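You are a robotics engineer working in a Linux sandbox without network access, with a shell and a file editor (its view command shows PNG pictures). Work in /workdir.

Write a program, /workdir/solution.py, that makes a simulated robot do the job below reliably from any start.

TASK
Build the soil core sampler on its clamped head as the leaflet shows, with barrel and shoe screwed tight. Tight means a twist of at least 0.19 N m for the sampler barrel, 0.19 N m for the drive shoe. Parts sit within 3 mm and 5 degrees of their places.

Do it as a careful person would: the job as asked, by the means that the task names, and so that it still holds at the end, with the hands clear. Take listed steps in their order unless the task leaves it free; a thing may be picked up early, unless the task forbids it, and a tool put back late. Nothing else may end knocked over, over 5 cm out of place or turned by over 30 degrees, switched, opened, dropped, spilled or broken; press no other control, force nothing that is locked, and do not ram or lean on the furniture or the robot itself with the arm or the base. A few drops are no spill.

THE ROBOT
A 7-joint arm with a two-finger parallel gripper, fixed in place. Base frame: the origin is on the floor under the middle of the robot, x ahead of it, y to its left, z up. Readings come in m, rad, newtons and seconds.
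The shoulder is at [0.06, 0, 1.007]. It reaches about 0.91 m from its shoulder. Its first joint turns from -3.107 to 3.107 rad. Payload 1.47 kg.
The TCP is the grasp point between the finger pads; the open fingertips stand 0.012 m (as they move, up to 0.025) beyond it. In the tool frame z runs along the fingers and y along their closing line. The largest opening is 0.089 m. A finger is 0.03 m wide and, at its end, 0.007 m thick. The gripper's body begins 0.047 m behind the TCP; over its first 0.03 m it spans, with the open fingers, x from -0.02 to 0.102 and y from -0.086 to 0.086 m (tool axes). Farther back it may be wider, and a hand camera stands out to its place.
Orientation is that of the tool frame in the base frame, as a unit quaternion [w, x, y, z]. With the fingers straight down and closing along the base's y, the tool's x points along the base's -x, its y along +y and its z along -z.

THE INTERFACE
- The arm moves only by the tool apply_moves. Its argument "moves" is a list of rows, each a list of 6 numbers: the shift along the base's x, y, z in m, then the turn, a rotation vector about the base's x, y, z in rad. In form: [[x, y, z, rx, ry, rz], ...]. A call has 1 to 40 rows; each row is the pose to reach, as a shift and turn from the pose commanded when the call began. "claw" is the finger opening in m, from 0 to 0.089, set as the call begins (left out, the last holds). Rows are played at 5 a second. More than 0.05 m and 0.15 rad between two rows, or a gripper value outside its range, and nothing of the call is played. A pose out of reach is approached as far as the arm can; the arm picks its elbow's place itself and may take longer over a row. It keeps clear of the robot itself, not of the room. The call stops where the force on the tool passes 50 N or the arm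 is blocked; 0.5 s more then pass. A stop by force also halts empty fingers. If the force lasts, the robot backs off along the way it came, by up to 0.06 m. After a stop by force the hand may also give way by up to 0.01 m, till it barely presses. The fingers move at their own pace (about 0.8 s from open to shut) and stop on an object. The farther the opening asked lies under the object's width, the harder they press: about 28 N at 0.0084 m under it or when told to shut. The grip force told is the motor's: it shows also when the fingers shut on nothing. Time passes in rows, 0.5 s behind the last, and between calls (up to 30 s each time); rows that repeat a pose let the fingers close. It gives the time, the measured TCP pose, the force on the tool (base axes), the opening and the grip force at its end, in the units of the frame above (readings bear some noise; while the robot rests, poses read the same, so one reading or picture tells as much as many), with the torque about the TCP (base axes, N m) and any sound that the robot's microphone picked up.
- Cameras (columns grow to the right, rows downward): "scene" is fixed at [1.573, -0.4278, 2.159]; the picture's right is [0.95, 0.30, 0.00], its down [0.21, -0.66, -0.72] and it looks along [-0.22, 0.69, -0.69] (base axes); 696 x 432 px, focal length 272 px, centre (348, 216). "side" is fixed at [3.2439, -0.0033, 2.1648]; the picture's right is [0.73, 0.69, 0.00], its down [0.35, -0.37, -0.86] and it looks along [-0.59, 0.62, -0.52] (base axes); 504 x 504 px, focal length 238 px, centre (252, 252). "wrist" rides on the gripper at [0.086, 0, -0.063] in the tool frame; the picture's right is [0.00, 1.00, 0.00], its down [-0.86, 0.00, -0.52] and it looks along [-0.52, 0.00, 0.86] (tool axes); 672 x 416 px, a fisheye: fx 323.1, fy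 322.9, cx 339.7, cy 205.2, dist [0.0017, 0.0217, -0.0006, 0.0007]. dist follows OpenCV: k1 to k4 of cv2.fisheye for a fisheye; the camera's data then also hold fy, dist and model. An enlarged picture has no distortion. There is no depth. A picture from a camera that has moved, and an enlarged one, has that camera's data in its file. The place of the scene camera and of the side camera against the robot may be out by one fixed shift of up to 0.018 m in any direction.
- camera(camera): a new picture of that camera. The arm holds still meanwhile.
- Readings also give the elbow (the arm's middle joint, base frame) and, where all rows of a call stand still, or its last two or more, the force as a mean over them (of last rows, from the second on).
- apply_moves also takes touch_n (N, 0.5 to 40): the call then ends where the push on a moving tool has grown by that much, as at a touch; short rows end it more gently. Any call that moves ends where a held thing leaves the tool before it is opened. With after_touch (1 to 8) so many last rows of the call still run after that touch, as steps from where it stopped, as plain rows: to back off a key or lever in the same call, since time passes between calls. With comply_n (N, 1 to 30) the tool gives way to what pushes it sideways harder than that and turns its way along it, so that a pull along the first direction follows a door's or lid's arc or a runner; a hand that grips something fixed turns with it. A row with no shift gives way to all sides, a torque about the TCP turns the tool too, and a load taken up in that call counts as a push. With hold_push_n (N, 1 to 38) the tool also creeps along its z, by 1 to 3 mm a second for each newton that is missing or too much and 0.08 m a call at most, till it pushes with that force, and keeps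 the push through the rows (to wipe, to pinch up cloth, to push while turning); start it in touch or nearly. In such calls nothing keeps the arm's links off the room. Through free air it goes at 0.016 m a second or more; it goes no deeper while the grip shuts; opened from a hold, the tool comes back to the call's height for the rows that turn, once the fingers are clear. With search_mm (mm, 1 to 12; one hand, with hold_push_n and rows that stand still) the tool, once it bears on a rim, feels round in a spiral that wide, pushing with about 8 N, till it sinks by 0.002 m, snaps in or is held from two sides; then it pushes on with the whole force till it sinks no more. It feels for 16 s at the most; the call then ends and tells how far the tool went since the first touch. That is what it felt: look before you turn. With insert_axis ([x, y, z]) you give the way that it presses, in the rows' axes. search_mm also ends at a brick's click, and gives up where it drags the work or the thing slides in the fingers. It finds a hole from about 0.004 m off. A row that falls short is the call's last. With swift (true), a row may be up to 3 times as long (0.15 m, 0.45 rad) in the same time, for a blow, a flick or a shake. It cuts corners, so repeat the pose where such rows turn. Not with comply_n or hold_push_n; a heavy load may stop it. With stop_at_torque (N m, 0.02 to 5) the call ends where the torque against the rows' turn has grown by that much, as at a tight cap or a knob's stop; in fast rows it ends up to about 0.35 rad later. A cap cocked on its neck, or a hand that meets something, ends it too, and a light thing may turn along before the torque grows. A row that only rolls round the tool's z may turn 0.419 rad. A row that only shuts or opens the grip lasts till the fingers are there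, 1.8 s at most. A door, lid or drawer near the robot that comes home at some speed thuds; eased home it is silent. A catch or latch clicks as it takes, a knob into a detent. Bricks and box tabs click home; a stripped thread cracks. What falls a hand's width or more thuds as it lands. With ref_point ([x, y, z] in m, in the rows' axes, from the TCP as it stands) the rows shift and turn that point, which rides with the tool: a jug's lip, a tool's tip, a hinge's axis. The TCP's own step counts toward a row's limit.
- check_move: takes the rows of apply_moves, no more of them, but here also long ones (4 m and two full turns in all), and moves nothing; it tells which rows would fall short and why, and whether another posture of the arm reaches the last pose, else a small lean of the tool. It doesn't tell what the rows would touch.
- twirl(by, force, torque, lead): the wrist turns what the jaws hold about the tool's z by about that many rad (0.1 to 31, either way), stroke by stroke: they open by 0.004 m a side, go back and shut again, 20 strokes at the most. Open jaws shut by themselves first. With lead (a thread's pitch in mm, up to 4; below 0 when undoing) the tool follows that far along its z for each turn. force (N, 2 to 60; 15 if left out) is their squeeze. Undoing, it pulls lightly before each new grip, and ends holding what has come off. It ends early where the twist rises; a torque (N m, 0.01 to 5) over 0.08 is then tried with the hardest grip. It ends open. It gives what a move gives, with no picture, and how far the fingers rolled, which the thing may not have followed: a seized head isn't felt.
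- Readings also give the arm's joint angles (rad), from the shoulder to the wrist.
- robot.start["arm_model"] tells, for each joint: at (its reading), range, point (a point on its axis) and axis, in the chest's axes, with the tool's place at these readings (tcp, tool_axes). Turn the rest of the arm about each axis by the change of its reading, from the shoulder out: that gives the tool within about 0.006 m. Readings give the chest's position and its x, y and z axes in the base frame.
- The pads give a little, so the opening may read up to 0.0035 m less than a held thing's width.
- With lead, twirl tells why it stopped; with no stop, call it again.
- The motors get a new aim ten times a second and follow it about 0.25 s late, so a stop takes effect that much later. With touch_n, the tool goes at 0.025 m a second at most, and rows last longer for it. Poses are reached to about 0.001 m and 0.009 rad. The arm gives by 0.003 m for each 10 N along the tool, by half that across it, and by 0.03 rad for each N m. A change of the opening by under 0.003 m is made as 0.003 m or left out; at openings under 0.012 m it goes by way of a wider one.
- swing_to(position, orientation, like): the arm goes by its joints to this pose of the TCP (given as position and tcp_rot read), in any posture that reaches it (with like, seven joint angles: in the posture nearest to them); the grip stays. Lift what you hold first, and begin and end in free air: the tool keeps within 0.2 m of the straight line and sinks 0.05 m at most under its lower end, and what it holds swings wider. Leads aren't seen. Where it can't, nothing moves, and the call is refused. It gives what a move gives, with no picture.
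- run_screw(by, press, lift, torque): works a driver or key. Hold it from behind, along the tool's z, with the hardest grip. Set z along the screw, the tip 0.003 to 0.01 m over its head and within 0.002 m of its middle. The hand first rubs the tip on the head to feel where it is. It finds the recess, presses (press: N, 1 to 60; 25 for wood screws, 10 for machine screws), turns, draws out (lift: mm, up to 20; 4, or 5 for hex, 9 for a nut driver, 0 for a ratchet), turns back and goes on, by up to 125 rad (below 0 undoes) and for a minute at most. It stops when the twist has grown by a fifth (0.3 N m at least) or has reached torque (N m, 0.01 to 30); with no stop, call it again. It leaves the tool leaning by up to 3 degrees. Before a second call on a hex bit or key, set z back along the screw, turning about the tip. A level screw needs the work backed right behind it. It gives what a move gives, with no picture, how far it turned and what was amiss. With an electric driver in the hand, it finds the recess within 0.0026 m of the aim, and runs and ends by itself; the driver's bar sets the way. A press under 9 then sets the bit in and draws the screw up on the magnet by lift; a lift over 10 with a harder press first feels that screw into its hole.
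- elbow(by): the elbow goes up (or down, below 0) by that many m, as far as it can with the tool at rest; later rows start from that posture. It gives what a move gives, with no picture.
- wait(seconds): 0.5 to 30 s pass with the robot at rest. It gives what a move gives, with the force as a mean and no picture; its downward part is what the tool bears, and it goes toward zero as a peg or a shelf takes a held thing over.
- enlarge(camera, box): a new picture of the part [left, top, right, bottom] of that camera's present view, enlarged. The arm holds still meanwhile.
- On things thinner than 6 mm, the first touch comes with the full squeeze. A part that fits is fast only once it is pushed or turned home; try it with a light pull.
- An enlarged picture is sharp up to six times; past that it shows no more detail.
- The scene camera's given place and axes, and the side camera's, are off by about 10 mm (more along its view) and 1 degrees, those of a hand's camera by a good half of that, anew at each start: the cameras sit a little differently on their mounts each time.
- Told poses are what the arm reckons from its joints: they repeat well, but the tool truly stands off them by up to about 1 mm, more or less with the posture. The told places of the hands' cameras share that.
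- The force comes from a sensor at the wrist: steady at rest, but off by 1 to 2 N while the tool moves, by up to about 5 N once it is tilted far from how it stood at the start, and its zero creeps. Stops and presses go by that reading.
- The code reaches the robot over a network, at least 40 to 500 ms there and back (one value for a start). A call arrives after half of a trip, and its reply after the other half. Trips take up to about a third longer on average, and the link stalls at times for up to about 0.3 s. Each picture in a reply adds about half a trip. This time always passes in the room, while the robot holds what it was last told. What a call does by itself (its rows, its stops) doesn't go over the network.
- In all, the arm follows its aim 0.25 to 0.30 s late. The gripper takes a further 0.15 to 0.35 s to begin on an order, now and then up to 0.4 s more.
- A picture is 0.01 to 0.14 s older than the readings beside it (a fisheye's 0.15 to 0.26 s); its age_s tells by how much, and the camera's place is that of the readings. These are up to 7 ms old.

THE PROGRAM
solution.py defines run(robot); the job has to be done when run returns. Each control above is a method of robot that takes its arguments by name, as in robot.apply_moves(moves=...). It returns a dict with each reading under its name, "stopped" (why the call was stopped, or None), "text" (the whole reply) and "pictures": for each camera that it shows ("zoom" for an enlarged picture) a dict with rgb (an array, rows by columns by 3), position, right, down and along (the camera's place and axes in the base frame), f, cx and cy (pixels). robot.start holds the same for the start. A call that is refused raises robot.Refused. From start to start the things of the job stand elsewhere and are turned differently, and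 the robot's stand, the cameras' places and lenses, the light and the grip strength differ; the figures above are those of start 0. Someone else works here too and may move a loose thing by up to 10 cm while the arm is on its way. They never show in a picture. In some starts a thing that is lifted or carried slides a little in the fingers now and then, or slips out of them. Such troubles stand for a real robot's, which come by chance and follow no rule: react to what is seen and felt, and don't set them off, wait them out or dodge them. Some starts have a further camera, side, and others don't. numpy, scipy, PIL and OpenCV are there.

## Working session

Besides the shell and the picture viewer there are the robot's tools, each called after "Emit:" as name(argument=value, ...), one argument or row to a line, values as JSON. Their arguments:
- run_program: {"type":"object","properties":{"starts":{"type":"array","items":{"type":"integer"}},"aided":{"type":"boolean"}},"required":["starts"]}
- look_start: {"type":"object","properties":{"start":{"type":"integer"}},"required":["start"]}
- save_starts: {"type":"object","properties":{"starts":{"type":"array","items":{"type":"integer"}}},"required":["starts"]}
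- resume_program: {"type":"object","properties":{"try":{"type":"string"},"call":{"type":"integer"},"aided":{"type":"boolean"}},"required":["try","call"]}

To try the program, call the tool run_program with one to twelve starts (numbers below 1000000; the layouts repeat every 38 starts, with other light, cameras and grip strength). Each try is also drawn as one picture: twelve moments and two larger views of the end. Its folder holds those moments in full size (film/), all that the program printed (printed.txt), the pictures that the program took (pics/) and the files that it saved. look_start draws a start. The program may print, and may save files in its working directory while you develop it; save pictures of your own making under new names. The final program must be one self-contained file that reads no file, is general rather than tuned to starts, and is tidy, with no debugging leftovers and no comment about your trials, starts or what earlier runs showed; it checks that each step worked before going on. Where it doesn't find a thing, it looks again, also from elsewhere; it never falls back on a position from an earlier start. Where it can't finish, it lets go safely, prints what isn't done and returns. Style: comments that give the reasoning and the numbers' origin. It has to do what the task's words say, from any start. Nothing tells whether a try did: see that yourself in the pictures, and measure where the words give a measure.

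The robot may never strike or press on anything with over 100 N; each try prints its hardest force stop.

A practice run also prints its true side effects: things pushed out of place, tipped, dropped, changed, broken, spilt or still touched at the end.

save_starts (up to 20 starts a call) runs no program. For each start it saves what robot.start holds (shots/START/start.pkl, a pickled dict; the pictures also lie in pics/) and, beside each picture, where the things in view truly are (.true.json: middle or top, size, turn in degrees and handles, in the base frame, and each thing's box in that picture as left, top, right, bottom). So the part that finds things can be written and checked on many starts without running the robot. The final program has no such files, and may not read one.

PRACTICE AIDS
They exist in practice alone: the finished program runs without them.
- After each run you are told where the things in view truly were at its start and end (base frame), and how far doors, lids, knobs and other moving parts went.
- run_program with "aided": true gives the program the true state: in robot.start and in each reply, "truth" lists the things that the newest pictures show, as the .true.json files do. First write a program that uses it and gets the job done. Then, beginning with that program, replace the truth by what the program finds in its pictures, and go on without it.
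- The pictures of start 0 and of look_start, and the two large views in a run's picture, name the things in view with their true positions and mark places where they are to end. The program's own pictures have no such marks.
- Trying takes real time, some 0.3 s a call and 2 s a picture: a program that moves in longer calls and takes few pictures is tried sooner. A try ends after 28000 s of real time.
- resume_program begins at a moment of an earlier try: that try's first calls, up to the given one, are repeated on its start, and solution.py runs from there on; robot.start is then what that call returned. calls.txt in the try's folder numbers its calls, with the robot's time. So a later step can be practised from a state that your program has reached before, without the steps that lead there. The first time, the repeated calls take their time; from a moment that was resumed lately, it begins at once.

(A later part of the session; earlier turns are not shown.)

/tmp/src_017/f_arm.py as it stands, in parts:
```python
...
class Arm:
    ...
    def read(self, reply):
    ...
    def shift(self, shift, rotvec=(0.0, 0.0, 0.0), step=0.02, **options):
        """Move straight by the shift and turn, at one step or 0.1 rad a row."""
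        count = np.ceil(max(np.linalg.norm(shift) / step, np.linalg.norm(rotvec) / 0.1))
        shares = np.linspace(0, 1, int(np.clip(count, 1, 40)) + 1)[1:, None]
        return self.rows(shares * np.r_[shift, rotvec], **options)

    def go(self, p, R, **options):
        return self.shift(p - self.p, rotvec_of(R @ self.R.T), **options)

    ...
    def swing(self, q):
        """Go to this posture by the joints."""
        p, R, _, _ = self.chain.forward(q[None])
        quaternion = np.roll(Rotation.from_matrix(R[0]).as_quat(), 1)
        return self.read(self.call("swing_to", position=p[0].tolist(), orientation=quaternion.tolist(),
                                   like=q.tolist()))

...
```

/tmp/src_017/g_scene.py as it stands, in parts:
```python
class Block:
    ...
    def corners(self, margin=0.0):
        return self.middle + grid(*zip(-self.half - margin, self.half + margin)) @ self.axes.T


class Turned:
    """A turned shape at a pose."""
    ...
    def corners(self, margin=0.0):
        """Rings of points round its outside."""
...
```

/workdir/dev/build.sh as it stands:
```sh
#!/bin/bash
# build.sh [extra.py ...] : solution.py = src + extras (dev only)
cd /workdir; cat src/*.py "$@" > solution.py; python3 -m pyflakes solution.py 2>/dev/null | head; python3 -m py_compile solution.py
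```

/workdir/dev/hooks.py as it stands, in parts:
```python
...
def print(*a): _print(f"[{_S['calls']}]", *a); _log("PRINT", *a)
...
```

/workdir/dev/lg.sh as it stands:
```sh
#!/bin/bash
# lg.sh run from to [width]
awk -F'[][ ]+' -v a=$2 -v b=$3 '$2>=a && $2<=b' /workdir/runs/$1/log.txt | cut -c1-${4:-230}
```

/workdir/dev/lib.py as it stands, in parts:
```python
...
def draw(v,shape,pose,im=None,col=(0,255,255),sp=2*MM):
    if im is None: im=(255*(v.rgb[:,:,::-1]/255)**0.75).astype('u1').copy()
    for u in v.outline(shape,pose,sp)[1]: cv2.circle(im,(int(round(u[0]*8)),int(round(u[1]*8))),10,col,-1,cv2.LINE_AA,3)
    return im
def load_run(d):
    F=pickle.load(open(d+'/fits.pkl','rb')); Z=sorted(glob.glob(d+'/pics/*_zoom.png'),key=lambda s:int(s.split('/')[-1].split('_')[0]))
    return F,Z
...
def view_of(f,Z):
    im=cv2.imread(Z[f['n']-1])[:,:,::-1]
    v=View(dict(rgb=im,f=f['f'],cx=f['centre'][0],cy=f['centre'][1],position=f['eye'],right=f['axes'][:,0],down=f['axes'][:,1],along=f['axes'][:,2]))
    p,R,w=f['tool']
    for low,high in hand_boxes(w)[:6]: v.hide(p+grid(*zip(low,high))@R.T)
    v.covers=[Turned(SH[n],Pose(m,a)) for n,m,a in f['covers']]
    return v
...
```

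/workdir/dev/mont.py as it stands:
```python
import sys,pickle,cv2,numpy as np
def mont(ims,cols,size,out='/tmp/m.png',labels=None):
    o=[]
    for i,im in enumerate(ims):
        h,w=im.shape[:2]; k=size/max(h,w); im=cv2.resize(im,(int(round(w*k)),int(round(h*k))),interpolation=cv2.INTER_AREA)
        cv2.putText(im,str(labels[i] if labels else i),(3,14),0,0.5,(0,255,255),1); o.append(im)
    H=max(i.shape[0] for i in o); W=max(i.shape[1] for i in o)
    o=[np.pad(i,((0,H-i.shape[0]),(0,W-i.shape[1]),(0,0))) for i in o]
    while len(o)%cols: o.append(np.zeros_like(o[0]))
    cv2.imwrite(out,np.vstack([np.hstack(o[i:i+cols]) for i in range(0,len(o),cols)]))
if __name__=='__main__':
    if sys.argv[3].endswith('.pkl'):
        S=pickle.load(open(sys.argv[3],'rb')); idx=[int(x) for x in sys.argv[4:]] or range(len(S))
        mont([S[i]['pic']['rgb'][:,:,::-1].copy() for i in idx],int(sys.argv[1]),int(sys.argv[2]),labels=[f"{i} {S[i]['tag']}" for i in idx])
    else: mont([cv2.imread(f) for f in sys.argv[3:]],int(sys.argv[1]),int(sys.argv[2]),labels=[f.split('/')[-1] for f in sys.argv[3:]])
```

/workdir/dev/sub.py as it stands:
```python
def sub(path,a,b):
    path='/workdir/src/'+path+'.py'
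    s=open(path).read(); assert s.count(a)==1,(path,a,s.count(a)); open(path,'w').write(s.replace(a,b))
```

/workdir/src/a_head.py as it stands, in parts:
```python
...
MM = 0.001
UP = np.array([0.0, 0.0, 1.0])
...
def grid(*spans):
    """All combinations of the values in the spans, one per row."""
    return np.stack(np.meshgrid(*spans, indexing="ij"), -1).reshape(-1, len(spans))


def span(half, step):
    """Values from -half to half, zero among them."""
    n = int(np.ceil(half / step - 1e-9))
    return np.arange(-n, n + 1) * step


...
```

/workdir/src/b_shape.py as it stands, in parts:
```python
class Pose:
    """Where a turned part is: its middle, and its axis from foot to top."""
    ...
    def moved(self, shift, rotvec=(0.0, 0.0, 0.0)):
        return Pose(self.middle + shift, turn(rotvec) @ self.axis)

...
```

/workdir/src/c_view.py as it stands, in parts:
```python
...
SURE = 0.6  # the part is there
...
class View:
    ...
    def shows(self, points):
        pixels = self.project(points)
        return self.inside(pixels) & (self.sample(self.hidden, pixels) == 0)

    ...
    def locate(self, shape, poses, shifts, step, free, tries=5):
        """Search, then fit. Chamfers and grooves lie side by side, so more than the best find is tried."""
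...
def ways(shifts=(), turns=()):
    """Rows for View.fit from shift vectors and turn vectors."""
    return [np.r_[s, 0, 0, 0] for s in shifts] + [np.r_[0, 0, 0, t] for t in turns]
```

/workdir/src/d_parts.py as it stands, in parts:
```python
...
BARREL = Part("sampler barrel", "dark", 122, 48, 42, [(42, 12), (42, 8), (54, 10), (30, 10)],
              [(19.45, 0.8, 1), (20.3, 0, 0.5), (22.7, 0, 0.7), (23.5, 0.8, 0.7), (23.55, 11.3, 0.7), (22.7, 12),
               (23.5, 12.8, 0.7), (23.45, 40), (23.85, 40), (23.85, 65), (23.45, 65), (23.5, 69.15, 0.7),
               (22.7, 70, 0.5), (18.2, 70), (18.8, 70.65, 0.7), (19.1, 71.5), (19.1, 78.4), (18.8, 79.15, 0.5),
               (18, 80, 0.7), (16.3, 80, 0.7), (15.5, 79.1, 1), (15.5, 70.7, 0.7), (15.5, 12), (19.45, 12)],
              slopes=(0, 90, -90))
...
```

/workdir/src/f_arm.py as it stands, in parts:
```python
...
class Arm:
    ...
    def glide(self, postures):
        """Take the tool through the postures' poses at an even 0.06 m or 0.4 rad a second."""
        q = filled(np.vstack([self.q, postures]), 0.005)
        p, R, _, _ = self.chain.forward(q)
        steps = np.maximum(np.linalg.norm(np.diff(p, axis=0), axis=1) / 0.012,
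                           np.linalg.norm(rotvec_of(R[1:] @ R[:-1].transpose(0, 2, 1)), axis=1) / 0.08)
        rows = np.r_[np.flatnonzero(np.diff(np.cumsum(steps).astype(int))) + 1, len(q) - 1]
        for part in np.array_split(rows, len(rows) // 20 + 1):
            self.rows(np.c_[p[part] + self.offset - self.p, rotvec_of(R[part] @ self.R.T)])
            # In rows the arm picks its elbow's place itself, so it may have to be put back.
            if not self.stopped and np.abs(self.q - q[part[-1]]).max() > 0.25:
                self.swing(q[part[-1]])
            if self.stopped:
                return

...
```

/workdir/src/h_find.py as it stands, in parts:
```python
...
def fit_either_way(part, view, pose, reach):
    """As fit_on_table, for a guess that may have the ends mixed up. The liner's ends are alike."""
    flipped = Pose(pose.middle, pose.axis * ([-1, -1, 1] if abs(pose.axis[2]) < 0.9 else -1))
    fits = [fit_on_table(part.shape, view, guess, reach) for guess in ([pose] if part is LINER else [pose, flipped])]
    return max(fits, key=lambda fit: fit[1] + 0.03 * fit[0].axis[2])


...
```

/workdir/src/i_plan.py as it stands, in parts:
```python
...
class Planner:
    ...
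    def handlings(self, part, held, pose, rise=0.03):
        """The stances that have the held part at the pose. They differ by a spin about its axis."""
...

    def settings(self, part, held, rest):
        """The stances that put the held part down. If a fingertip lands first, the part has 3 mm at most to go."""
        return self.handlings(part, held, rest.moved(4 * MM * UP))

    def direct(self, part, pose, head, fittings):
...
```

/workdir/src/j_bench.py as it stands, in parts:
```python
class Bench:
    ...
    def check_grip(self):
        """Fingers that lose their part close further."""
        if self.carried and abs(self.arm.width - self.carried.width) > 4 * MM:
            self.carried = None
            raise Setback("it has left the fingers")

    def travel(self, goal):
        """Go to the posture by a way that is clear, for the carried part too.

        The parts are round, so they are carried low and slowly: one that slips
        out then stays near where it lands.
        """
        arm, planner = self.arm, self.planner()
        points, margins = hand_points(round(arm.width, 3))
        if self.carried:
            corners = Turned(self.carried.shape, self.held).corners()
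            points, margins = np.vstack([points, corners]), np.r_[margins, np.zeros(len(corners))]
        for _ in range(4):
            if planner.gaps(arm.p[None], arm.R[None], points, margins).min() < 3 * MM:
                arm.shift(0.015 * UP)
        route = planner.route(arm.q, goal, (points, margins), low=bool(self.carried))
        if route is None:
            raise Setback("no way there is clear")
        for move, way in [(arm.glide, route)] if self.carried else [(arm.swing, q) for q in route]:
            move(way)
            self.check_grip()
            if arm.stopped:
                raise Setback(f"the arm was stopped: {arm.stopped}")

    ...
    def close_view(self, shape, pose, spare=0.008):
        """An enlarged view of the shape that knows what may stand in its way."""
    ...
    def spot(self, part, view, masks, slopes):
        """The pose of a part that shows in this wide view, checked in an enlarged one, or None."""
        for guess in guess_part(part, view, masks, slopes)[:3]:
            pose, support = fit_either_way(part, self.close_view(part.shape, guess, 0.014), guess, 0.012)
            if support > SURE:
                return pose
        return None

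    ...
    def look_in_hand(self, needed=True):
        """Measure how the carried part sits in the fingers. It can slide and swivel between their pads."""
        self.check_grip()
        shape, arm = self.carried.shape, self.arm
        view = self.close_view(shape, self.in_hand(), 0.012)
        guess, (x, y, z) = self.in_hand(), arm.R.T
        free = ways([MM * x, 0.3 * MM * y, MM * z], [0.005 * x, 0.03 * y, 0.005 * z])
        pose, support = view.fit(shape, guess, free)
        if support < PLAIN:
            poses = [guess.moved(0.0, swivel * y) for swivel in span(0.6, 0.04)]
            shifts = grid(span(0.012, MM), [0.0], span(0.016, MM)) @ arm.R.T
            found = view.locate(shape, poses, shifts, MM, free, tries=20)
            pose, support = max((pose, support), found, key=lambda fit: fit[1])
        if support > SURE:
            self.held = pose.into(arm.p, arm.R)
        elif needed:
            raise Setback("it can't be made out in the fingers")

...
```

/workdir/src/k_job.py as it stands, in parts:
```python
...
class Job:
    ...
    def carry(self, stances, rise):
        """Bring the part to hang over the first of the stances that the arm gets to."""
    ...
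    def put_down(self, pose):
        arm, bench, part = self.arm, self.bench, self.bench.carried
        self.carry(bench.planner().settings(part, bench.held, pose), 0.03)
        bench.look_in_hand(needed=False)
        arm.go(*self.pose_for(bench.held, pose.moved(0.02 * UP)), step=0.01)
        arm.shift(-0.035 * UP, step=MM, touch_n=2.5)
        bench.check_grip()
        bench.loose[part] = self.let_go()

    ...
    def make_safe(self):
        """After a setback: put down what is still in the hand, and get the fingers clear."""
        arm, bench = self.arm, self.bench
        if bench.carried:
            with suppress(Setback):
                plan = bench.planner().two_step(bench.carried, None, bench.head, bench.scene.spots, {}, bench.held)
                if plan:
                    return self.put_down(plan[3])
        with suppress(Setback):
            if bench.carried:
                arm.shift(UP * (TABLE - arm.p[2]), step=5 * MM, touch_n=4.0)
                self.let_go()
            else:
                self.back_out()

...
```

```bash
cd /workdir && dev/lg.sh 018_start43 126 146 200 | grep -v "swing<travel<survey" | grep -v "direct " | awk '!/fit pic/ || c[$4 $5]++<3' | head -50; echo ------; dev/lg.sh 018_start44 84 135 210 | grep -v "swing<travel<survey" | grep -v "settle<" | awk '!/fit pic/ || c[$4 $5]++<2' | head -70
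```

```text
[126  183.9] apply move_in<pick<bring {'n': 10, 'd': [6.2, -16.2, -45.8, 5.1, -1.3, 3.5], 'touch_n': 4.0} p [0.6014, 0.1079, 0.7746] F [0.1, -0.1, 0.1] T [0.01, -0.01, -0.01] w 0.062
[127  183.9] fit pic47 locate<fit_on_table<fit_either_way sampler barrel sup 0.79 [0.6022 0.1039 0.764 ] [-0.346  0.938  0.004] moved [-0.1  0.3  0.2] n 435 true-err [-0.8  0.9  1. ] tilt 90
[127  183.9] fit pic47 locate<fit_on_table<fit_either_way sampler barrel sup 0.54 [0.6029 0.102  0.7639] [-0.344  0.939 -0.003] moved [-0.1 -0.   0. ] n 442 true-err [-0.1 -1.   0.9] tilt 90
[127  183.9] fit pic47 locate<fit_on_table<fit_either_way sampler barrel sup 0.79 [0.6022 0.1039 0.764 ] [-0.346  0.938  0.004] moved [-1.7  0.3  0.2] n 435 true-err [-0.8  0.9  1. ] tilt 90
[128  185.6] apply settle<pick<bring {'n': 1, 'd': [-0.2, 0.3, 1.0, 0.0, 0.0, 0.0]} p [0.6014, 0.1078, 0.7759] F [0.0, -0.1, 0.1] T [0.0, -0.03, -0.01] w 0.062
[129  187.1] apply claw<pick<bring {'n': 2, 'd': [0.0, 0.0, 0.0, 0.0, 0.0, 0.0], 'claw': 0.037700000000000004} p [0.6015, 0.1079, 0.7758] F [-0.1, -0.3, 0.6] T [0.07, -0.02, -0.02] w 0.0467
[130  188.4] apply pick<bring<advance {'n': 3, 'd': [0.0, 0.0, 18.0, 0.0, 0.0, 0.0]} p [0.6009, 0.1079, 0.7937] F [-0.1, -0.4, -1.6] T [0.04, -0.01, -0.01] w 0.0467
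[131  188.4] fit pic48 look_in_hand<pick<bring sampler barrel sup 0.79 [0.6019 0.1041 0.7821] [-0.348  0.937  0.003] moved [ 0.1 -0.  -0.1] n 346 true-err [-1.1  1.1  0.1] tilt 90
[131  188.4] fit pic48 locate<look_in_hand<pick sampler barrel sup 0.79 [0.6019 0.1041 0.7821] [-0.348  0.937  0.003] moved [ 0.1 -0.  -0.1] n 346 true-err [-1.1  1.1  0.1] tilt 90
[131  188.4] fit pic48 locate<look_in_hand<pick sampler barrel sup 0.30 [0.6019 0.1036 0.7728] [-0.337  0.9    0.276] moved [ 0.  -0.3  0. ] n 274 true-err [-1.1  0.6 -9.2] tilt 90
[131  188.4] fit pic48 locate<look_in_hand<pick sampler barrel sup 0.31 [0.6022 0.1032 0.7706] [-0.331  0.887  0.321] moved [ 0.1 -0.1 -0.2] n 286 true-err [ -0.8   0.2 -11.4] tilt 90
[131  188.4] look_in_hand slant -70.2 mid [-1.5  0.  12.1] cpu 1.5
[132  194.4] apply glide<travel<travel_to {'n': 17, 'd': [-56.5, 119.2, 33.1, 983.2, -448.9, -665.6]} p [0.5438, 0.2268, 0.8264] F [-0.1, -0.1, -1.8] T [0.0, 0.07, -0.04] w 0.0467
[133  195.7] swing swing<glide<travel {} p [0.5447, 0.227, 0.8266] F [0.0, -0.1, -1.5] T [-0.02, 0.08, -0.03] w 0.0467 q [0.227, 0.354, 0.098, 2.522, -0.319, -0.49, -0.466]
[134  199.8] apply glide<travel<travel_to {'n': 17, 'd': [-35.1, 68.9, 115.9, 626.9, -153.5, -345.6]} p [0.5093, 0.2962, 0.9422] F [0.1, 0.0, -1.6] T [-0.03, 0.13, -0.05] w 0.0467
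[135  200.9] swing swing<glide<travel {} p [0.5096, 0.2958, 0.9424] F [0.0, -0.1, -1.8] T [0.01, 0.1, -0.04] w 0.0467 q [0.62, 0.29, 0.028, 2.641, 0.143, -1.019, -0.04]
[136  200.9] fit pic49 look_in_hand<put_on<bring sampler barrel sup 0.12 [0.5185 0.3023 0.9374] [-0.006 -0.006  1.   ] moved [-0.  -0.1  0. ] n 347 true-err [ 1.5  2.3 14.4] tilt 2
[136  200.9] fit pic49 locate<look_in_hand<put_on sampler barrel sup 0.30 [0.523  0.3049 0.9222] [-0.233 -0.136  0.963] moved [-0.2 -0.1 -0.6] n 316 true-err [ 6.   4.9 -0.8] tilt 2
[136  200.9] fit pic49 locate<look_in_hand<put_on sampler barrel sup 0.39 [0.5219 0.3043 0.923 ] [-0.204 -0.119  0.972] moved [-0.5 -0.2 -0. ] n 302 true-err [4.9 4.3 0. ] tilt 2
[136  200.9] fit pic49 locate<look_in_hand<put_on sampler barrel sup 0.42 [0.5202 0.3034 0.9237] [-0.168 -0.098  0.981] moved [-0.6 -0.2 -0.1] n 284 true-err [3.2 3.4 0.7] tilt 2
[136  200.9] PRINT sampler barrel: it can't be made out in the fingers
[136  200.9] two_step sampler barrel cost 2.0 slant -70.2 mid [-1.5  0.  12.1] to [0.399  0.4013 0.78  ] [0. 0. 1.] cpu 8.3
[137  215.3] apply glide<travel<travel_to {'n': 15, 'd': [-38.5, 36.6, -44.4, -61.1, 819.8, -34.0]} p [0.4713, 0.3329, 0.8989] F [-0.1, 0.3, -1.6] T [-0.05, 0.0, -0.04] w 0.0467
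[138  215.3] REFUSED swing_to swing<glide<travel swing_to was refused: it found no way there; nothing moved
[139  220.8] apply glide<travel<travel_to {'n': 20, 'd': [-15.3, 13.2, -15.0, -440.2, -756.0, 939.1]} p [0.4555, 0.3461, 0.8832] F [-0.2, 0.3, -1.5] T [-0.02, 0.07, -0.06] w 0.0467
[140  225.6] apply glide<travel<travel_to {'n': 20, 'd': [-0.3, 0.6, -0.4, -840.9, -748.8, 1134.5]} p [0.4554, 0.3458, 0.8828] F [0.3, -0.2, -1.7] T [0.0, 0.12, -0.01] w 0.0467
[141  230.3] apply glide<travel<travel_to {'n': 20, 'd': [-1.1, 1.8, -0.6, -856.0, -753.0, 1125.0]} p [0.4549, 0.3483, 0.8819] F [0.4, -0.2, -1.3] T [-0.04, 0.13, 0.01] w 0.0467
[142  235.1] apply glide<travel<travel_to {'n': 20, 'd': [-1.6, 0.5, -0.1, -869.3, -756.5, 1107.0]} p [0.4528, 0.3476, 0.881] F [0.2, -0.2, -1.5] T [-0.01, 0.08, -0.01] w 0.0467
[143  236.5] swing swing<glide<travel {} p [0.4532, 0.3489, 0.8816] F [0.3, -0.1, -1.6] T [-0.01, 0.09, 0.0] w 0.0467 q [0.382, 0.161, 0.288, 2.199, -2.775, 0.024, -2.878]
[144  240.9] apply glide<travel<travel_to {'n': 19, 'd': [-14.7, 13.7, -14.2, 697.7, 295.9, -811.2]} p [0.4384, 0.3624, 0.8675] F [0.1, 0.0, -1.4] T [-0.06, 0.13, -0.03] w 0.0467
[145  245.4] apply glide<travel<travel_to {'n': 19, 'd': [-0.8, 1.0, -1.0, 1109.5, 562.8, -876.6]} p [0.4382, 0.3639, 0.8662] F [0.1, -0.1, -1.6] T [-0.01, 0.13, -0.01] w 0.0467
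[146  250.0] apply glide<travel<travel_to {'n': 19, 'd': [-1.5, 0.3, -0.6, 1117.4, 537.9, -870.1]} p [0.4364, 0.3636, 0.8662] F [-0.2, -0.1, -1.7] T [0.01, 0.11, -0.03] w 0.0467
------
[ 84  124.4] apply pick<bring<advance {'n': 3, 'd': [0.0, 0.0, 18.0, 0.0, 0.0, 0.0]} p [0.4272, 0.3755, 0.7983] F [-0.2, -0.1, 0.0] T [0.02, -0.01, 0.0] w 0.0245
[ 85  124.4] fit pic33 look_in_hand<pick<bring ejector piston sup 0.97 [0.4265 0.3761 0.7704] [-0.002 -0.001  1.   ] moved [0.1 0.1 0. ] n 93 true-err [-0.5  0.1  0.4] tilt 0
[ 85  124.4] look_in_hand slant -0.1 mid [-0.4  0.1 28. ] cpu 0.1
[ 86  128.5] apply glide<travel<travel_to {'n': 15, 'd': [54.3, -46.5, 41.0, -0.4, 1.4, -782.9]} p [0.4791, 0.3316, 0.845] F [-0.1, 0.1, 0.1] T [0.0, -0.02, 0.01] w 0.0143 stopped in row 15: the held thing left
[ 86  128.5] PRINT ejector piston: it has left the fingers
[ 87  130.2] apply back_out<make_safe<run {'n': 5, 'd': [0.3, -0.1, 60.0, 0.0, 0.0, 0.0]} p [0.4799, 0.3311, 0.9055] F [0.0, 0.2, -0.1] T [-0.03, 0.0, 0.0] w 0.0143
[ 90  136.2] apply claw<survey<advance {'n': 2, 'd': [0.0, 0.0, 0.0, 0.0, 0.0, 0.0], 'claw': 0.089} p [0.3968, 0.3421, 1.0522] F [0.6, -0.9, -1.4] T [0.22, 0.0, 0.07] w 0.0887
[ 92  136.2] fit pic35 locate<fit_on_table<fit_either_way ejector piston sup 0.23 [0.5083 0.3598 0.752 ] [0.    0.001 1.   ] moved [ 0.   0.6 -0. ] n 126 true-err [ 0.3  0.8 -0. ] tilt 90
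[ 92  136.2] fit pic35 locate<fit_on_table<fit_either_way ejector piston sup 0.21 [0.503  0.3586 0.752 ] [-0.001  0.003  1.   ] moved [-0.5  0.1 -0. ] n 126 true-err [-5.  -0.4 -0. ] tilt 90
[ 96  144.6] fit pic37 locate<fit_on_table<fit_either_way ejector piston sup 0.41 [0.5088 0.3577 0.7515] [0.    0.001 1.   ] moved [-0.3  0.8 -0.5] n 130 true-err [ 0.8 -1.3 -0.5] tilt 90
[ 96  144.6] fit pic37 locate<fit_on_table<fit_either_way ejector piston sup 0.35 [0.5083 0.3595 0.7517] [0. 0. 1.] moved [ 0.   0.2 -0.3] n 130 true-err [ 0.3  0.5 -0.3] tilt 90
[100  148.8] fit pic39 locate<fit_on_table<fit_either_way ejector piston sup 0.23 [0.5083 0.3577 0.7518] [ 0.001 -0.     1.   ] moved [-0.1  0.  -0.2] n 126 true-err [ 0.3 -1.3 -0.2] tilt 90
[100  148.8] fit pic39 locate<fit_on_table<fit_either_way ejector piston sup 0.17 [0.509  0.3555 0.7519] [ 0.001 -0.001  1.   ] moved [-0.2  0.2 -0.1] n 126 true-err [ 1.  -3.5 -0.1] tilt 90
[103  150.9] fit pic41 locate<fit_on_table<fit_either_way ejector piston sup 0.22 [0.506  0.3588 0.7522] [-0.228  0.974  0.003] moved [-0.4 -0.2 -0.2] n 147 true-err [-2.  -0.2  0.2] tilt 90
[103  150.9] fit pic41 locate<fit_on_table<fit_either_way ejector piston sup 0.25 [0.506  0.3588 0.7522] [-0.246  0.969  0.003] moved [-0.4 -0.2 -0.2] n 147 true-err [-2.  -0.2  0.2] tilt 90
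[104  150.9] fit pic42 locate<fit_on_table<fit_either_way ejector piston sup 0.21 [0.5084 0.3575 0.7519] [0.002 0.    1.   ] moved [ 0.1 -0.3 -0.1] n 126 true-err [ 0.4 -1.5 -0.1] tilt 90
[104  150.9] fit pic42 locate<fit_on_table<fit_either_way ejector piston sup 0.14 [0.509  0.3559 0.752 ] [ 0. -0.  1.] moved [-0.1 -0.3 -0. ] n 126 true-err [ 1.  -3.1 -0. ] tilt 90
[108  156.0] fit pic44 locate<fit_on_table<fit_either_way ejector piston sup 0.75 [0.5077 0.3593 0.7529] [ 0.964  0.265 -0.011] moved [ 0.2 -0.2  0.5] n 122 true-err [-0.3  0.3  0.9] tilt 90
[108  156.0] fit pic44 locate<fit_on_table<fit_either_way ejector piston sup 0.72 [0.5078 0.3592 0.753 ] [ 0.966  0.257 -0.012] moved [ 0.2 -0.3  0.6] n 122 true-err [-0.2  0.2  1. ] tilt 90
[108  156.0] survey {'shoe': [0.626, 0.194, 0.759], 'liner': [0.479, 0.393, 0.781], 'catcher': [0.503, 0.195, 0.747], 'barrel': [0.698, 0.134, 0.764], 'piston': [0.508, 0.359, 0.753]} cpu 7.6
[109  158.9] swing swing<travel<travel_to {} p [0.5422, 0.1805, 0.9745] F [0.0, -0.2, -1.2] T [0.07, -0.04, 0.01] w 0.0887 q [0.272, -0.038, 0.087, 2.152, -0.003, 0.752, 0.002]
[110  160.2] swing swing<travel<travel_to {} p [0.5541, 0.267, 0.8984] F [-0.5, 0.0, 0.8] T [0.02, -0.08, 0.01] w 0.0887 q [0.48, 0.367, 0.017, 1.765, -0.009, 1.009, -0.024]
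[110  160.2] direct ejector piston cost 5.6 slant -70.0 mid [-6.6  0.  23. ] q [0.61 0.92 0.01 1.21 0.12 1.36 0.31] cpu 1.0
[110  160.2] direct ejector piston cost 0.3 slant 0.0 mid [ 0.   0.  27.6] q [ 0.77  0.31 -0.    2.25 -0.    0.58 -0.54] cpu 0.1
[110  160.2] direct ejector piston cost 4.5 slant -70.0 mid [-6.6  0.  23. ] q [0.65 0.51 0.01 1.93 0.25 1.   0.5 ] cpu 0.7
[110  160.2] direct ejector piston cost 7.0 slant -90.0 mid [-7.   0.  20.6] q [ 0.66  0.33  0.03  2.26  0.48  0.56 -0.25] cpu 1.4
[110  160.2] direct ejector piston cost 4.7 slant -70.0 mid [-6.6  0.  23. ] q [ 0.82  0.56 -0.01  1.83 -0.09  1.09 -0.18] cpu 0.4
[110  160.2] direct ejector piston cost 4.2 slant -70.0 mid [-6.6  0.  23. ] q [ 0.9   0.51 -0.01  1.93 -0.25  0.99 -0.52] cpu 0.4
[110  160.2] direct ejector piston cost 4.1 slant 30.0 mid [-3.   0.  26.7] q [ 1.21  0.82 -0.04  1.66 -0.74  1.49  2.61] cpu 0.2
[110  160.2] direct ejector piston cost 4.2 slant -70.0 mid [-6.6  0.  23. ] q [ 0.93  0.32 -0.03  2.28 -0.64  0.58 -1.17] cpu 0.1
[110  160.2] direct ejector piston cost 4.3 slant -70.0 mid [-6.6  0.  23. ] q [ 0.85  0.25 -0.04  2.43 -0.86  0.32 -1.53] cpu 0.1
[110  160.2] direct ejector piston cost 4.4 slant -70.0 mid [-6.6  0.  23. ] q [ 0.82  0.24 -0.13  2.53 -0.78  0.04 -2.19] cpu 0.2
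[110  160.2] direct ejector piston cost 4.4 slant -70.0 mid [-6.6  0.  23. ] q [0.74 0.24 0.12 2.52 0.82 0.06 2.12] cpu 0.1
[110  160.2] direct ejector piston cost 4.3 slant -70.0 mid [-6.6  0.  23. ] q [0.69 0.26 0.04 2.42 0.85 0.33 1.51] cpu 0.1
[110  160.2] direct ejector piston cost 4.2 slant -70.0 mid [-6.6  0.  23. ] q [0.61 0.33 0.03 2.28 0.63 0.59 1.15] cpu 0.1
[110  160.2] direct ejector piston cost 4.8 slant -70.0 mid [-6.6  0.  23. ] q [0.6  0.42 0.02 2.09 0.43 0.82 0.83] cpu 0.2
[110  160.2] two_step ejector piston cost 4.2 slant -70.0 mid [-6.6  0.  23. ] to [0.3946 0.3257 0.752 ] [0. 0. 1.] cpu 6.5
[111  170.6] apply claw<pick<bring {'n': 2, 'd': [0.0, 0.0, 0.0, 0.0, 0.0, 0.0], 'claw': 0.0388} p [0.5546, 0.2659, 0.8986] F [0.0, 0.3, 0.2] T [-0.03, 0.0, 0.0] w 0.0384
[112  171.9] swing swing<travel<travel_to {} p [0.5486, 0.3175, 0.8641] F [0.0, 0.2, 0.7] T [-0.02, -0.04, 0.0] w 0.0384 q [0.529, 0.614, 0.031, 1.456, 0.044, 1.241, 0.159]
[113  173.3] swing swing<travel<travel_to {} p [0.5422, 0.3686, 0.8288] F [0.0, 0.3, 1.3] T [-0.02, -0.08, 0.01] w 0.0384 q [0.585, 0.953, 0.042, 0.979, 0.082, 1.55, 0.332]
[114  173.3] fit pic45 locate<fit_on_table<fit_either_way ejector piston sup 0.91 [0.5081 0.3592 0.7525] [0.97  0.242 0.004] moved [ 0.4 -0.1  0. ] n 126 true-err [0.1 0.2 0.5] tilt 90
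[114  173.3] fit pic45 locate<fit_on_table<fit_either_way ejector piston sup 0.52 [0.5068 0.3589 0.7526] [-0.97  -0.242 -0.008] moved [-0.1 -0.4  0. ] n 147 true-err [-1.2 -0.1  0.6] tilt 90
[115  174.8] apply move_in<pick<bring {'n': 1, 'd': [-4.0, -2.6, -11.4, 4.2, -16.4, -21.2]} p [0.5381, 0.3661, 0.8175] F [-0.2, 0.4, 0.7] T [-0.05, -0.07, 0.03] w 0.0384
[116  177.5] apply move_in<pick<bring {'n': 10, 'd': [-15.6, -4.2, -45.3, -4.3, 1.4, -5.4], 'touch_n': 4.0} p [0.5218, 0.3617, 0.7712] F [0.1, 0.3, 1.2] T [-0.03, -0.05, 0.01] w 0.0384
[117  177.5] fit pic46 locate<fit_on_table<fit_either_way ejector piston sup 1.00 [0.5081 0.3592 0.7532] [0.97  0.241 0.006] moved [1.6 0.  0.7] n 122 true-err [0.1 0.2 1.2] tilt 90
[117  177.5] fit pic46 locate<fit_on_table<fit_either_way ejector piston sup 0.49 [0.5066 0.3588 0.7531] [-0.97  -0.242 -0.004] moved [2.5 0.4 0.7] n 143 true-err [-1.4 -0.2  1.1] tilt 90
[118  179.8] apply claw<pick<bring {'n': 2, 'd': [0.0, 0.0, 0.0, 0.0, 0.0, 0.0], 'claw': 0.014800000000000002} p [0.5221, 0.3614, 0.7716] F [0.5, 0.2, 1.1] T [-0.02, 0.0, 0.01] w 0.0245
[119  181.1] apply pick<bring<advance {'n': 3, 'd': [0.0, 0.0, 18.0, 0.0, 0.0, 0.0]} p [0.5223, 0.3615, 0.7901] F [0.1, 0.4, 1.1] T [-0.04, -0.06, 0.01] w 0.0245
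[120  181.1] fit pic47 look_in_hand<pick<bring ejector piston sup 0.92 [0.5082 0.3587 0.771 ] [0.971 0.238 0.004] moved [ 0.2 -0.1  0. ] n 93 true-err [0.2 0.7 1. ] tilt 90
[120  181.1] look_in_hand slant -70.1 mid [-6.6  0.2 22.6] cpu 0.1
[120  181.1] PRINT ejector piston: there is no room to set it down
[120  181.1] direct ejector piston cost 4.5 slant -70.0 mid [-6.6  0.  23. ] q [0.65 0.51 0.01 1.93 0.25 1.   0.5 ] cpu 0.9
[120  181.1] direct ejector piston cost 4.7 slant -70.0 mid [-6.6  0.  23. ] q [ 0.82  0.56 -0.01  1.83 -0.09  1.09 -0.18] cpu 0.6
[120  181.1] direct ejector piston cost 4.2 slant -70.0 mid [-6.6  0.  23. ] q [ 0.9   0.51 -0.01  1.93 -0.25  0.99 -0.52] cpu 0.5
[120  181.1] direct ejector piston cost 4.1 slant 30.0 mid [-3.   0.  26.7] q [ 1.21  0.82 -0.04  1.66 -0.74  1.49  2.61] cpu 0.2
[120  181.1] direct ejector piston cost 4.2 slant -70.0 mid [-6.6  0.  23. ] q [ 0.93  0.32 -0.03  2.28 -0.64  0.58 -1.17] cpu 0.1
[120  181.1] direct ejector piston cost 4.3 slant -70.0 mid [-6.6  0.  23. ] q [ 0.85  0.25 -0.04  2.43 -0.86  0.32 -1.53] cpu 0.1
[120  181.1] direct ejector piston cost 4.4 slant -70.0 mid [-6.6  0.  23. ] q [ 0.82  0.24 -0.13  2.53 -0.78  0.04 -2.19] cpu 0.2
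[120  181.1] direct ejector piston cost 4.4 slant -70.0 mid [-6.6  0.  23. ] q [0.74 0.24 0.12 2.52 0.82 0.06 2.12] cpu 0.2
[120  181.1] direct ejector piston cost 4.3 slant -70.0 mid [-6.6  0.  23. ] q [0.69 0.26 0.04 2.42 0.85 0.33 1.51] cpu 0.2
[120  181.1] direct ejector piston cost 4.2 slant -70.0 mid [-6.6  0.  23. ] q [0.61 0.33 0.03 2.28 0.63 0.59 1.15] cpu 0.2
[120  181.1] direct ejector piston cost 4.8 slant -70.0 mid [-6.6  0.  23. ] q [0.6  0.42 0.02 2.09 0.43 0.82 0.83] cpu 0.3
[120  181.1] two_step ejector piston cost 4.5 slant -70.1 mid [-6.6  0.2 22.6] to [0.3946 0.3257 0.7524] [-0.5    0.866  0.   ] cpu 3.6
[121  189.7] apply glide<travel<travel_to {'n': 18, 'd': [-70.0, -12.7, 75.3, 9.6, -80.4, 932.8]} p [0.452, 0.3487, 0.8651] F [-0.6, 0.4, 0.6] T [-0.03, -0.1, 0.03] w 0.0245
[122  193.8] apply glide<travel<travel_to {'n': 17, 'd': [-64.4, -11.1, -59.7, -74.1, 42.7, 916.3]} p [0.3877, 0.3379, 0.8046] F [-0.3, 0.0, -0.1] T [0.0, -0.04, 0.03] w 0.0245
[123  194.9] swing swing<glide<travel {} p [0.3871, 0.3374, 0.8055] F [-0.1, 0.5, 0.2] T [-0.07, -0.03, 0.0] w 0.0245 q [0.913, 0.344, 0.014, 2.096, -0.424, 0.894, -0.869]
[124  194.9] fit pic48 look_in_hand<put_down<make_safe ejector piston sup 0.99 [0.3935 0.326  0.7856] [-0.5    0.866  0.016] moved [ 0.   0.  -0.6] n 93 true-err [-0.5  1.   0.6] tilt 89
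[124  194.9] look_in_hand slant -69.1 mid [-6.4  0.2 23.2] cpu 0.1
[125  196.4] apply put_down<make_safe<run {'n': 2, 'd': [1.0, -0.0, -13.5, -13.7, -7.9, 0.2]} p [0.389, 0.3379, 0.792] F [-0.3, 0.2, -0.4] T [-0.05, -0.06, 0.02] w 0.0245
[126  201.6] apply put_down<make_safe<run {'n': 35, 'd': [-0.0, -0.0, -35.0, 0.0, 0.0, 0.0], 'touch_n': 2.5} p [0.3887, 0.3372, 0.7724] F [-0.6, 0.2, 0.1] T [-0.06, -0.08, 0.03] w 0.0245 stopped in row 23: the 
```

```bash
cd /workdir && dev/lg.sh 018_start43 136 137 200 | grep "fit pic" | cut -c1-170 | head -24; dev/lg.sh 018_start43 147 175 180 | grep -v "swing<travel<survey" | grep -v "direct " | awk '!/fit pic/ || c[$4 $5]++<2' | head -40
python3 - <<'E'
exec(open('/workdir/dev/lib.py').read())
F,Z=load_run('runs/018_start43')
f=[f for f in F if f['n']==49]
v=view_of(f[0],Z)
ims=[draw(v,BARREL.shape,Pose(*f[0]['guess'])), draw(v,BARREL.shape,Pose(f[0]['truth']['centre']+np.array([-1,1,0.5])*1e-3,[0,0,1]))]
mont(ims,2,640)
E
```

```text
[136  200.9] fit pic49 look_in_hand<put_on<bring sampler barrel sup 0.12 [0.5185 0.3023 0.9374] [-0.006 -0.006  1.   ] moved [-0.  -0.1  0. ] n 347 true-err [ 1.5  2.3 14
[136  200.9] fit pic49 locate<look_in_hand<put_on sampler barrel sup 0.30 [0.523  0.3049 0.9222] [-0.233 -0.136  0.963] moved [-0.2 -0.1 -0.6] n 316 true-err [ 6.   4.9 -
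[136  200.9] fit pic49 locate<look_in_hand<put_on sampler barrel sup 0.39 [0.5219 0.3043 0.923 ] [-0.204 -0.119  0.972] moved [-0.5 -0.2 -0. ] n 302 true-err [4.9 4.3 0. 
[136  200.9] fit pic49 locate<look_in_hand<put_on sampler barrel sup 0.42 [0.5202 0.3034 0.9237] [-0.168 -0.098  0.981] moved [-0.6 -0.2 -0.1] n 284 true-err [3.2 3.4 0.7
[136  200.9] fit pic49 locate<look_in_hand<put_on sampler barrel sup 0.45 [0.519  0.3027 0.924 ] [-0.14  -0.082  0.987] moved [-0.1  0.  -0.4] n 268 true-err [2.  2.7 1. 
[136  200.9] fit pic49 locate<look_in_hand<put_on sampler barrel sup 0.23 [0.5312 0.3095 0.93  ] [-0.467 -0.271  0.842] moved [ 0.2  0.  -0.1] n 306 true-err [14.2  9.5  
[136  200.9] fit pic49 locate<look_in_hand<put_on sampler barrel sup 0.26 [0.5187 0.3025 0.9267] [-0.202 -0.118  0.972] moved [-0.1 -0.1  0. ] n 291 true-err [1.7 2.5 3.7
[136  200.9] fit pic49 locate<look_in_hand<put_on sampler barrel sup 0.31 [0.5173 0.3016 0.9276] [-0.169 -0.099  0.981] moved [0.  0.  0.3] n 263 true-err [0.3 1.6 4.6] t
[136  200.9] fit pic49 locate<look_in_hand<put_on sampler barrel sup 0.28 [0.5245 0.3058 0.9215] [-0.269 -0.156  0.95 ] moved [-0.3 -0.2 -0.6] n 321 true-err [ 7.5  5.8 -
[136  200.9] fit pic49 locate<look_in_hand<put_on sampler barrel sup 0.23 [0.5318 0.3099 0.9318] [-0.494 -0.286  0.821] moved [ 0.2  0.  -0.2] n 303 true-err [14.8  9.9  
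[136  200.9] fit pic49 locate<look_in_hand<put_on sampler barrel sup 0.36 [0.5207 0.3037 0.9241] [-0.188 -0.11   0.976] moved [-0.3 -0.1 -0.6] n 286 true-err [3.7 3.7 1.1
[136  200.9] fit pic49 locate<look_in_hand<put_on sampler barrel sup 0.26 [0.5234 0.3051 0.9232] [-0.274 -0.16   0.948] moved [-0.1 -0.1 -0.5] n 311 true-err [6.4 5.1 0.2
[136  200.9] fit pic49 locate<look_in_hand<put_on sampler barrel sup 0.29 [0.5185 0.3024 0.926 ] [-0.174 -0.102  0.979] moved [-0.   0.   0.3] n 274 true-err [1.5 2.4 3. 
[136  200.9] fit pic49 locate<look_in_hand<put_on sampler barrel sup 0.20 [0.5199 0.3031 0.9267] [-0.236 -0.139  0.962] moved [-0.1 -0.1 -0.5] n 287 true-err [2.9 3.1 3.7
[136  200.9] fit pic49 locate<look_in_hand<put_on sampler barrel sup 0.30 [0.5255 0.3063 0.9222] [-0.344 -0.199  0.918] moved [-0.1 -0.1  0.5] n 316 true-err [ 8.5  6.3 -
[136  200.9] fit pic49 locate<look_in_hand<put_on sampler barrel sup 0.27 [0.5242 0.3056 0.923 ] [-0.299 -0.173  0.939] moved [-0.1 -0.  -0.3] n 310 true-err [7.2 5.6 0. 
[136  200.9] fit pic49 locate<look_in_hand<put_on sampler barrel sup 0.26 [0.5216 0.3041 0.9238] [-0.239 -0.14   0.961] moved [-0.2 -0.1 -0.5] n 306 true-err [4.6 4.1 0.8
[136  200.9] fit pic49 locate<look_in_hand<put_on sampler barrel sup 0.29 [0.5265 0.3069 0.9221] [-0.371 -0.215  0.903] moved [-0.2 -0.1 -0.2] n 319 true-err [ 9.5  6.9 -
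[136  200.9] fit pic49 locate<look_in_hand<put_on sampler barrel sup 0.27 [0.5307 0.3094 0.932 ] [-0.468 -0.27   0.842] moved [-0.   0.1 -0.3] n 299 true-err [13.7  9.4  
[136  200.9] fit pic49 locate<look_in_hand<put_on sampler barrel sup 0.26 [0.527  0.3073 0.9259] [-0.461 -0.266  0.847] moved [-0.1 -0.  -0.5] n 305 true-err [10.   7.3  
[136  200.9] fit pic49 locate<look_in_hand<put_on sampler barrel sup 0.39 [0.5133 0.2994 0.9256] [0.003 0.    1.   ] moved [-0.1  0.  -1.2] n 372 true-err [-3.7 -0.6  2.6
[147  254.5] apply glide<travel<travel_to {'n': 19, 'd': [-0.5, 1.2, -1.4, 1137.9, 532.0, -858.4]} p [0.4362, 0.3645, 0.8646] F [0.3, -0.1, -1.5] T [0.0, 0.13, -0.01] w 0.0467
[148  255.6] swing swing<glide<travel {} p [0.4359, 0.365, 0.8649] F [0.0, 0.2, -1.4] T [-0.03, 0.13, -0.05] w 0.0467 q [0.949, 0.134, -0.126, 2.384, -2.33, 0.435, 2.501]
[149  260.0] apply glide<travel<travel_to {'n': 19, 'd': [-46.3, 41.8, -45.4, 98.2, -264.4, -1003.9]} p [0.3898, 0.4066, 0.8192] F [0.2, -0.1, -1.2] T [0.02, 0.14, -0.01] w 0.0467
[150  260.0] fit pic50 look_in_hand<put_down<make_safe sampler barrel sup 0.12 [0.3993 0.4016 0.8141] [-0.002  0.005  1.   ] moved [ 0.2 -0.1 -0.1] n 350 true-err [ 2.3 -1.4 14.1] 
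[150  260.0] fit pic50 locate<look_in_hand<put_down sampler barrel sup 0.27 [0.4033 0.3992 0.7995] [-0.226  0.133  0.965] moved [-0.4  0.3 -0.1] n 313 true-err [ 6.3 -3.8 -0.5] til
[150  260.0] fit pic50 locate<look_in_hand<put_down sampler barrel sup 0.34 [0.4025 0.3996 0.7999] [-0.205  0.121  0.971] moved [-0.4  0.2  0. ] n 303 true-err [ 5.5 -3.4 -0.1] til
[150  260.0] look_in_hand slant -70.2 mid [-1.5  0.  12.1] cpu 1.3
[151  262.6] apply put_down<make_safe<run {'n': 2, 'd': [-0.0, -0.4, -14.2, 4.2, 1.3, 0.0]} p [0.3895, 0.4066, 0.8051] F [0.3, -0.5, -1.2] T [0.06, 0.14, 0.02] w 0.0467
[152  264.8] apply put_down<make_safe<run {'n': 35, 'd': [-0.0, -0.0, -35.0, 0.0, 0.0, 0.0], 'touch_n': 2.5} p [0.3894, 0.4067, 0.8003] F [0.1, -0.5, 0.8] T [0.02, 0.1, 0.01] w 0.0
[153  266.3] apply claw<let_go<put_down {'n': 2, 'd': [0.0, 0.0, 0.0, 0.0, 0.0, 0.0], 'claw': 0.061700000000000005} p [0.3894, 0.4066, 0.8004] F [0.3, -0.3, 0.8] T [0.03, 0.13, -0.
[154  268.0] apply back_out<let_go<put_down {'n': 5, 'd': [-48.9, 28.0, 20.5, 0.0, 0.0, 0.0]} p [0.3403, 0.4341, 0.8207] F [0.1, -0.4, 0.5] T [0.02, 0.1, 0.03] w 0.0612
[157  274.3] apply claw<survey<advance {'n': 2, 'd': [0.0, 0.0, 0.0, 0.0, 0.0, 0.0], 'claw': 0.089} p [0.3578, 0.3605, 1.0514] F [0.4, 0.1, 0.4] T [-0.02, 0.1, 0.0] w 0.0887
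[164  281.1] survey {'barrel': [0.399, 0.402, 0.795], 'shoe': [0.591, 0.439, 0.759], 'catcher': [0.523, 0.378, 0.748]} cpu 0.6
[165  283.9] swing swing<travel<travel_to {} p [0.5187, 0.3013, 0.9621] F [0.3, 0.0, 0.5] T [-0.02, 0.04, -0.01] w 0.0887 q [0.525, 0.269, 0.061, 1.717, -0.014, 1.157, 0.063]
[166  283.9] fit pic54 locate<look_on_head<review core liner sup 0.92 [0.5188 0.3015 0.822 ] [0.003 0.001 1.   ] moved [0.4 0.2 1. ] n 250 true-err [-0.2  0.5  0. ] tilt 0
[167  286.4] apply claw<pick<bring {'n': 2, 'd': [0.0, 0.0, 0.0, 0.0, 0.0, 0.0], 'claw': 0.061700000000000005} p [0.5188, 0.3013, 0.9623] F [0.1, -0.1, 0.5] T [0.0, 0.01, -0.02] w 
[168  287.7] swing swing<travel<travel_to {} p [0.4504, 0.343, 0.9131] F [0.5, 0.0, 0.6] T [0.01, 0.09, 0.0] w 0.062 q [0.611, 0.113, 0.126, 2.117, -0.077, 0.744, 0.141]
[169  289.1] swing swing<travel<travel_to {} p [0.3809, 0.3857, 0.8649] F [0.3, 0.3, 0.7] T [-0.03, 0.07, 0.0] w 0.062 q [0.689, 0.082, 0.187, 2.4, -0.171, 0.321, 0.239]
[170  289.1] fit pic55 locate<fit_on_table<fit_either_way sampler barrel sup 0.76 [0.3945 0.4028 0.7799] [-0.003  0.003  1.   ] moved [-0.2  0.1 -0.2] n 484 true-err [-0.5 -0.2 -0.
[170  289.1] fit pic55 locate<fit_on_table<fit_either_way sampler barrel sup 0.38 [0.3944 0.4034 0.78  ] [0.001 0.011 1.   ] moved [-0.3 -0.8 -0.1] n 450 true-err [-0.6  0.4 -0. ] 
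[171  290.9] apply move_in<pick<bring {'n': 2, 'd': [-1.0, 2.1, -26.1, 0.8, -0.6, 0.0]} p [0.38, 0.3872, 0.8385] F [0.4, 0.0, 0.5] T [-0.01, 0.08, 0.0] w 0.062
[172  293.6] apply move_in<pick<bring {'n': 10, 'd': [11.6, 12.0, -44.8, 1.2, -0.2, -1.6], 'touch_n': 4.0} p [0.3917, 0.3993, 0.7934] F [0.4, 0.0, 0.4] T [-0.01, 0.08, 0.0] w 0.062
[173  293.6] fit pic56 locate<fit_on_table<fit_either_way sampler barrel sup 0.74 [0.3944 0.4032 0.7804] [-0.001 -0.003  1.   ] moved [-0.1  0.4  0.3] n 428 true-err [-0.6  0.2  0.
[173  293.6] fit pic56 locate<fit_on_table<fit_either_way sampler barrel sup 0.31 [0.3959 0.4037 0.7802] [-0.004  0.     1.   ] moved [-0.2  0.2  0.1] n 422 true-err [0.9 0.7 0.2] 
[174  295.9] apply claw<pick<bring {'n': 2, 'd': [0.0, 0.0, 0.0, 0.0, 0.0, 0.0], 'claw': 0.037700000000000004} p [0.3917, 0.3992, 0.7936] F [0.5, 0.1, 0.6] T [-0.02, 0.09, -0.01] w
[175  297.2] apply pick<bring<advance {'n': 3, 'd': [0.0, 0.0, 18.0, 0.0, 0.0, 0.0]} p [0.3911, 0.3992, 0.8115] F [0.0, -0.2, 0.7] T [0.0, 0.14, -0.02] w 0.0467
```

View /tmp/m.png

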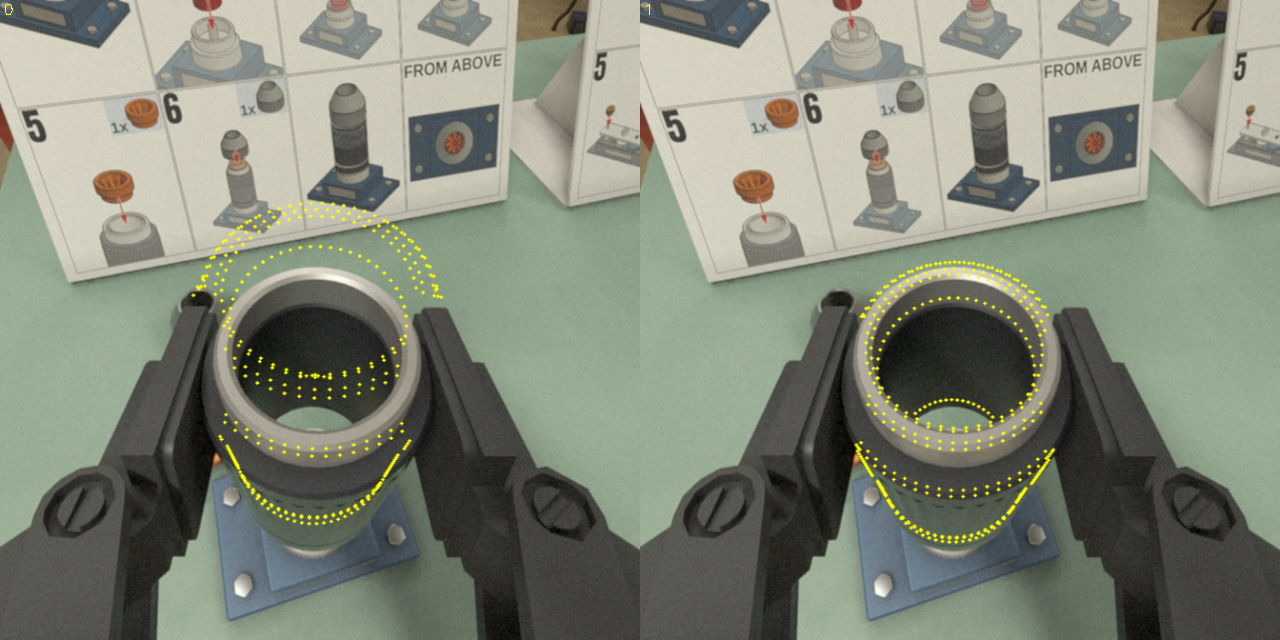

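```bash
cd /workdir && python3 - <<'E'
exec(open('dev/sub.py').read())
sub('j_bench','''            shifts = grid(span(0.012, MM), [0.0], span(0.016, MM)) @ arm.R.T
''','''            shifts = grid(span(0.02, MM), [0.0], span(0.02, MM)) @ arm.R.T
''')
sub('j_bench','''                arm.shift(0.015 * UP)
        route''','''                arm.shift(0.015 * UP)
                self.check_grip()
        route''')
sub('j_bench','''            pose, support = fit_either_way(part, self.close_view(part.shape, guess, 0.014), guess, 0.012)
            if support > SURE:
                return pose
''','''            close = self.close_view(part.shape, guess, 0.014)
            pose, support = fit_either_way(part, close, guess, 0.012)
            # A small piece of an outline fits on almost anything.
            if support > SURE and close.shows(Turned(part.shape, pose).corners()).mean() > 0.6:
                return pose
''')
sub('f_arm','''                self.swing(q[part[-1]])
            if self.stopped:''','''                with suppress(Setback):
                    self.swing(q[part[-1]])
            if self.stopped:''')
sub('i_plan','''    def settings(self, part, held, rest):
        """The stances that put the held part down. If a fingertip lands first, the part has 3 mm at most to go."""
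        return self.handlings(part, held, rest.moved(4 * MM * UP))
''','''    def settings(self, part, held, rest, short=3 * MM):
        """The stances that put the held part down. A fingertip may land first, with the part that much short."""
        return self.handlings(part, held, rest.moved((short + MM) * UP))
''')
sub('k_job','''        self.carry(bench.planner().settings(part, bench.held, pose), 0.03)
''','''        # The part sits up to 2 mm off the hold that was planned.
        planner = bench.planner()
        self.carry(planner.settings(part, bench.held, pose) or planner.settings(part, bench.held, pose, 5 * MM), 0.03)
''')
E
dev/build.sh dev/hooks.py
python3 - <<'E'
exec(open('/workdir/dev/lib.py').read())
F,Z=load_run('runs/018_start43')
for n in (49,50):
    f=[f for f in F if f['n']==n][0]
    v=view_of(f,Z); guess=Pose(*f['guess']); p,R,w=f['tool']; x,y,z=R.T
    free = ways([MM * x, 0.3 * MM * y, MM * z], [0.005 * x, 0.03 * y, 0.005 * z])
    t=time.time()
    poses = [guess.moved(0.0, swivel * y) for swivel in span(0.6, 0.04)]
    shifts = grid(span(0.02, MM), [0.0], span(0.02, MM)) @ R.T
    pose,s = v.locate(BARREL.shape, poses, shifts, MM, free, tries=20)
    print(s,(pose.middle-f['truth']['centre'])*1e3,pose.axis,time.time()-t)
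E
```

```text
0.7846825663419551 [-1.956   0.3488 -0.504 ] [0.0214 0.0116 0.9997] 2.1365392208099365
0.7204408817635272 [-1.3158  0.6154 -0.7807] [ 0.0213 -0.008   0.9997] 1.8905868530273438
```

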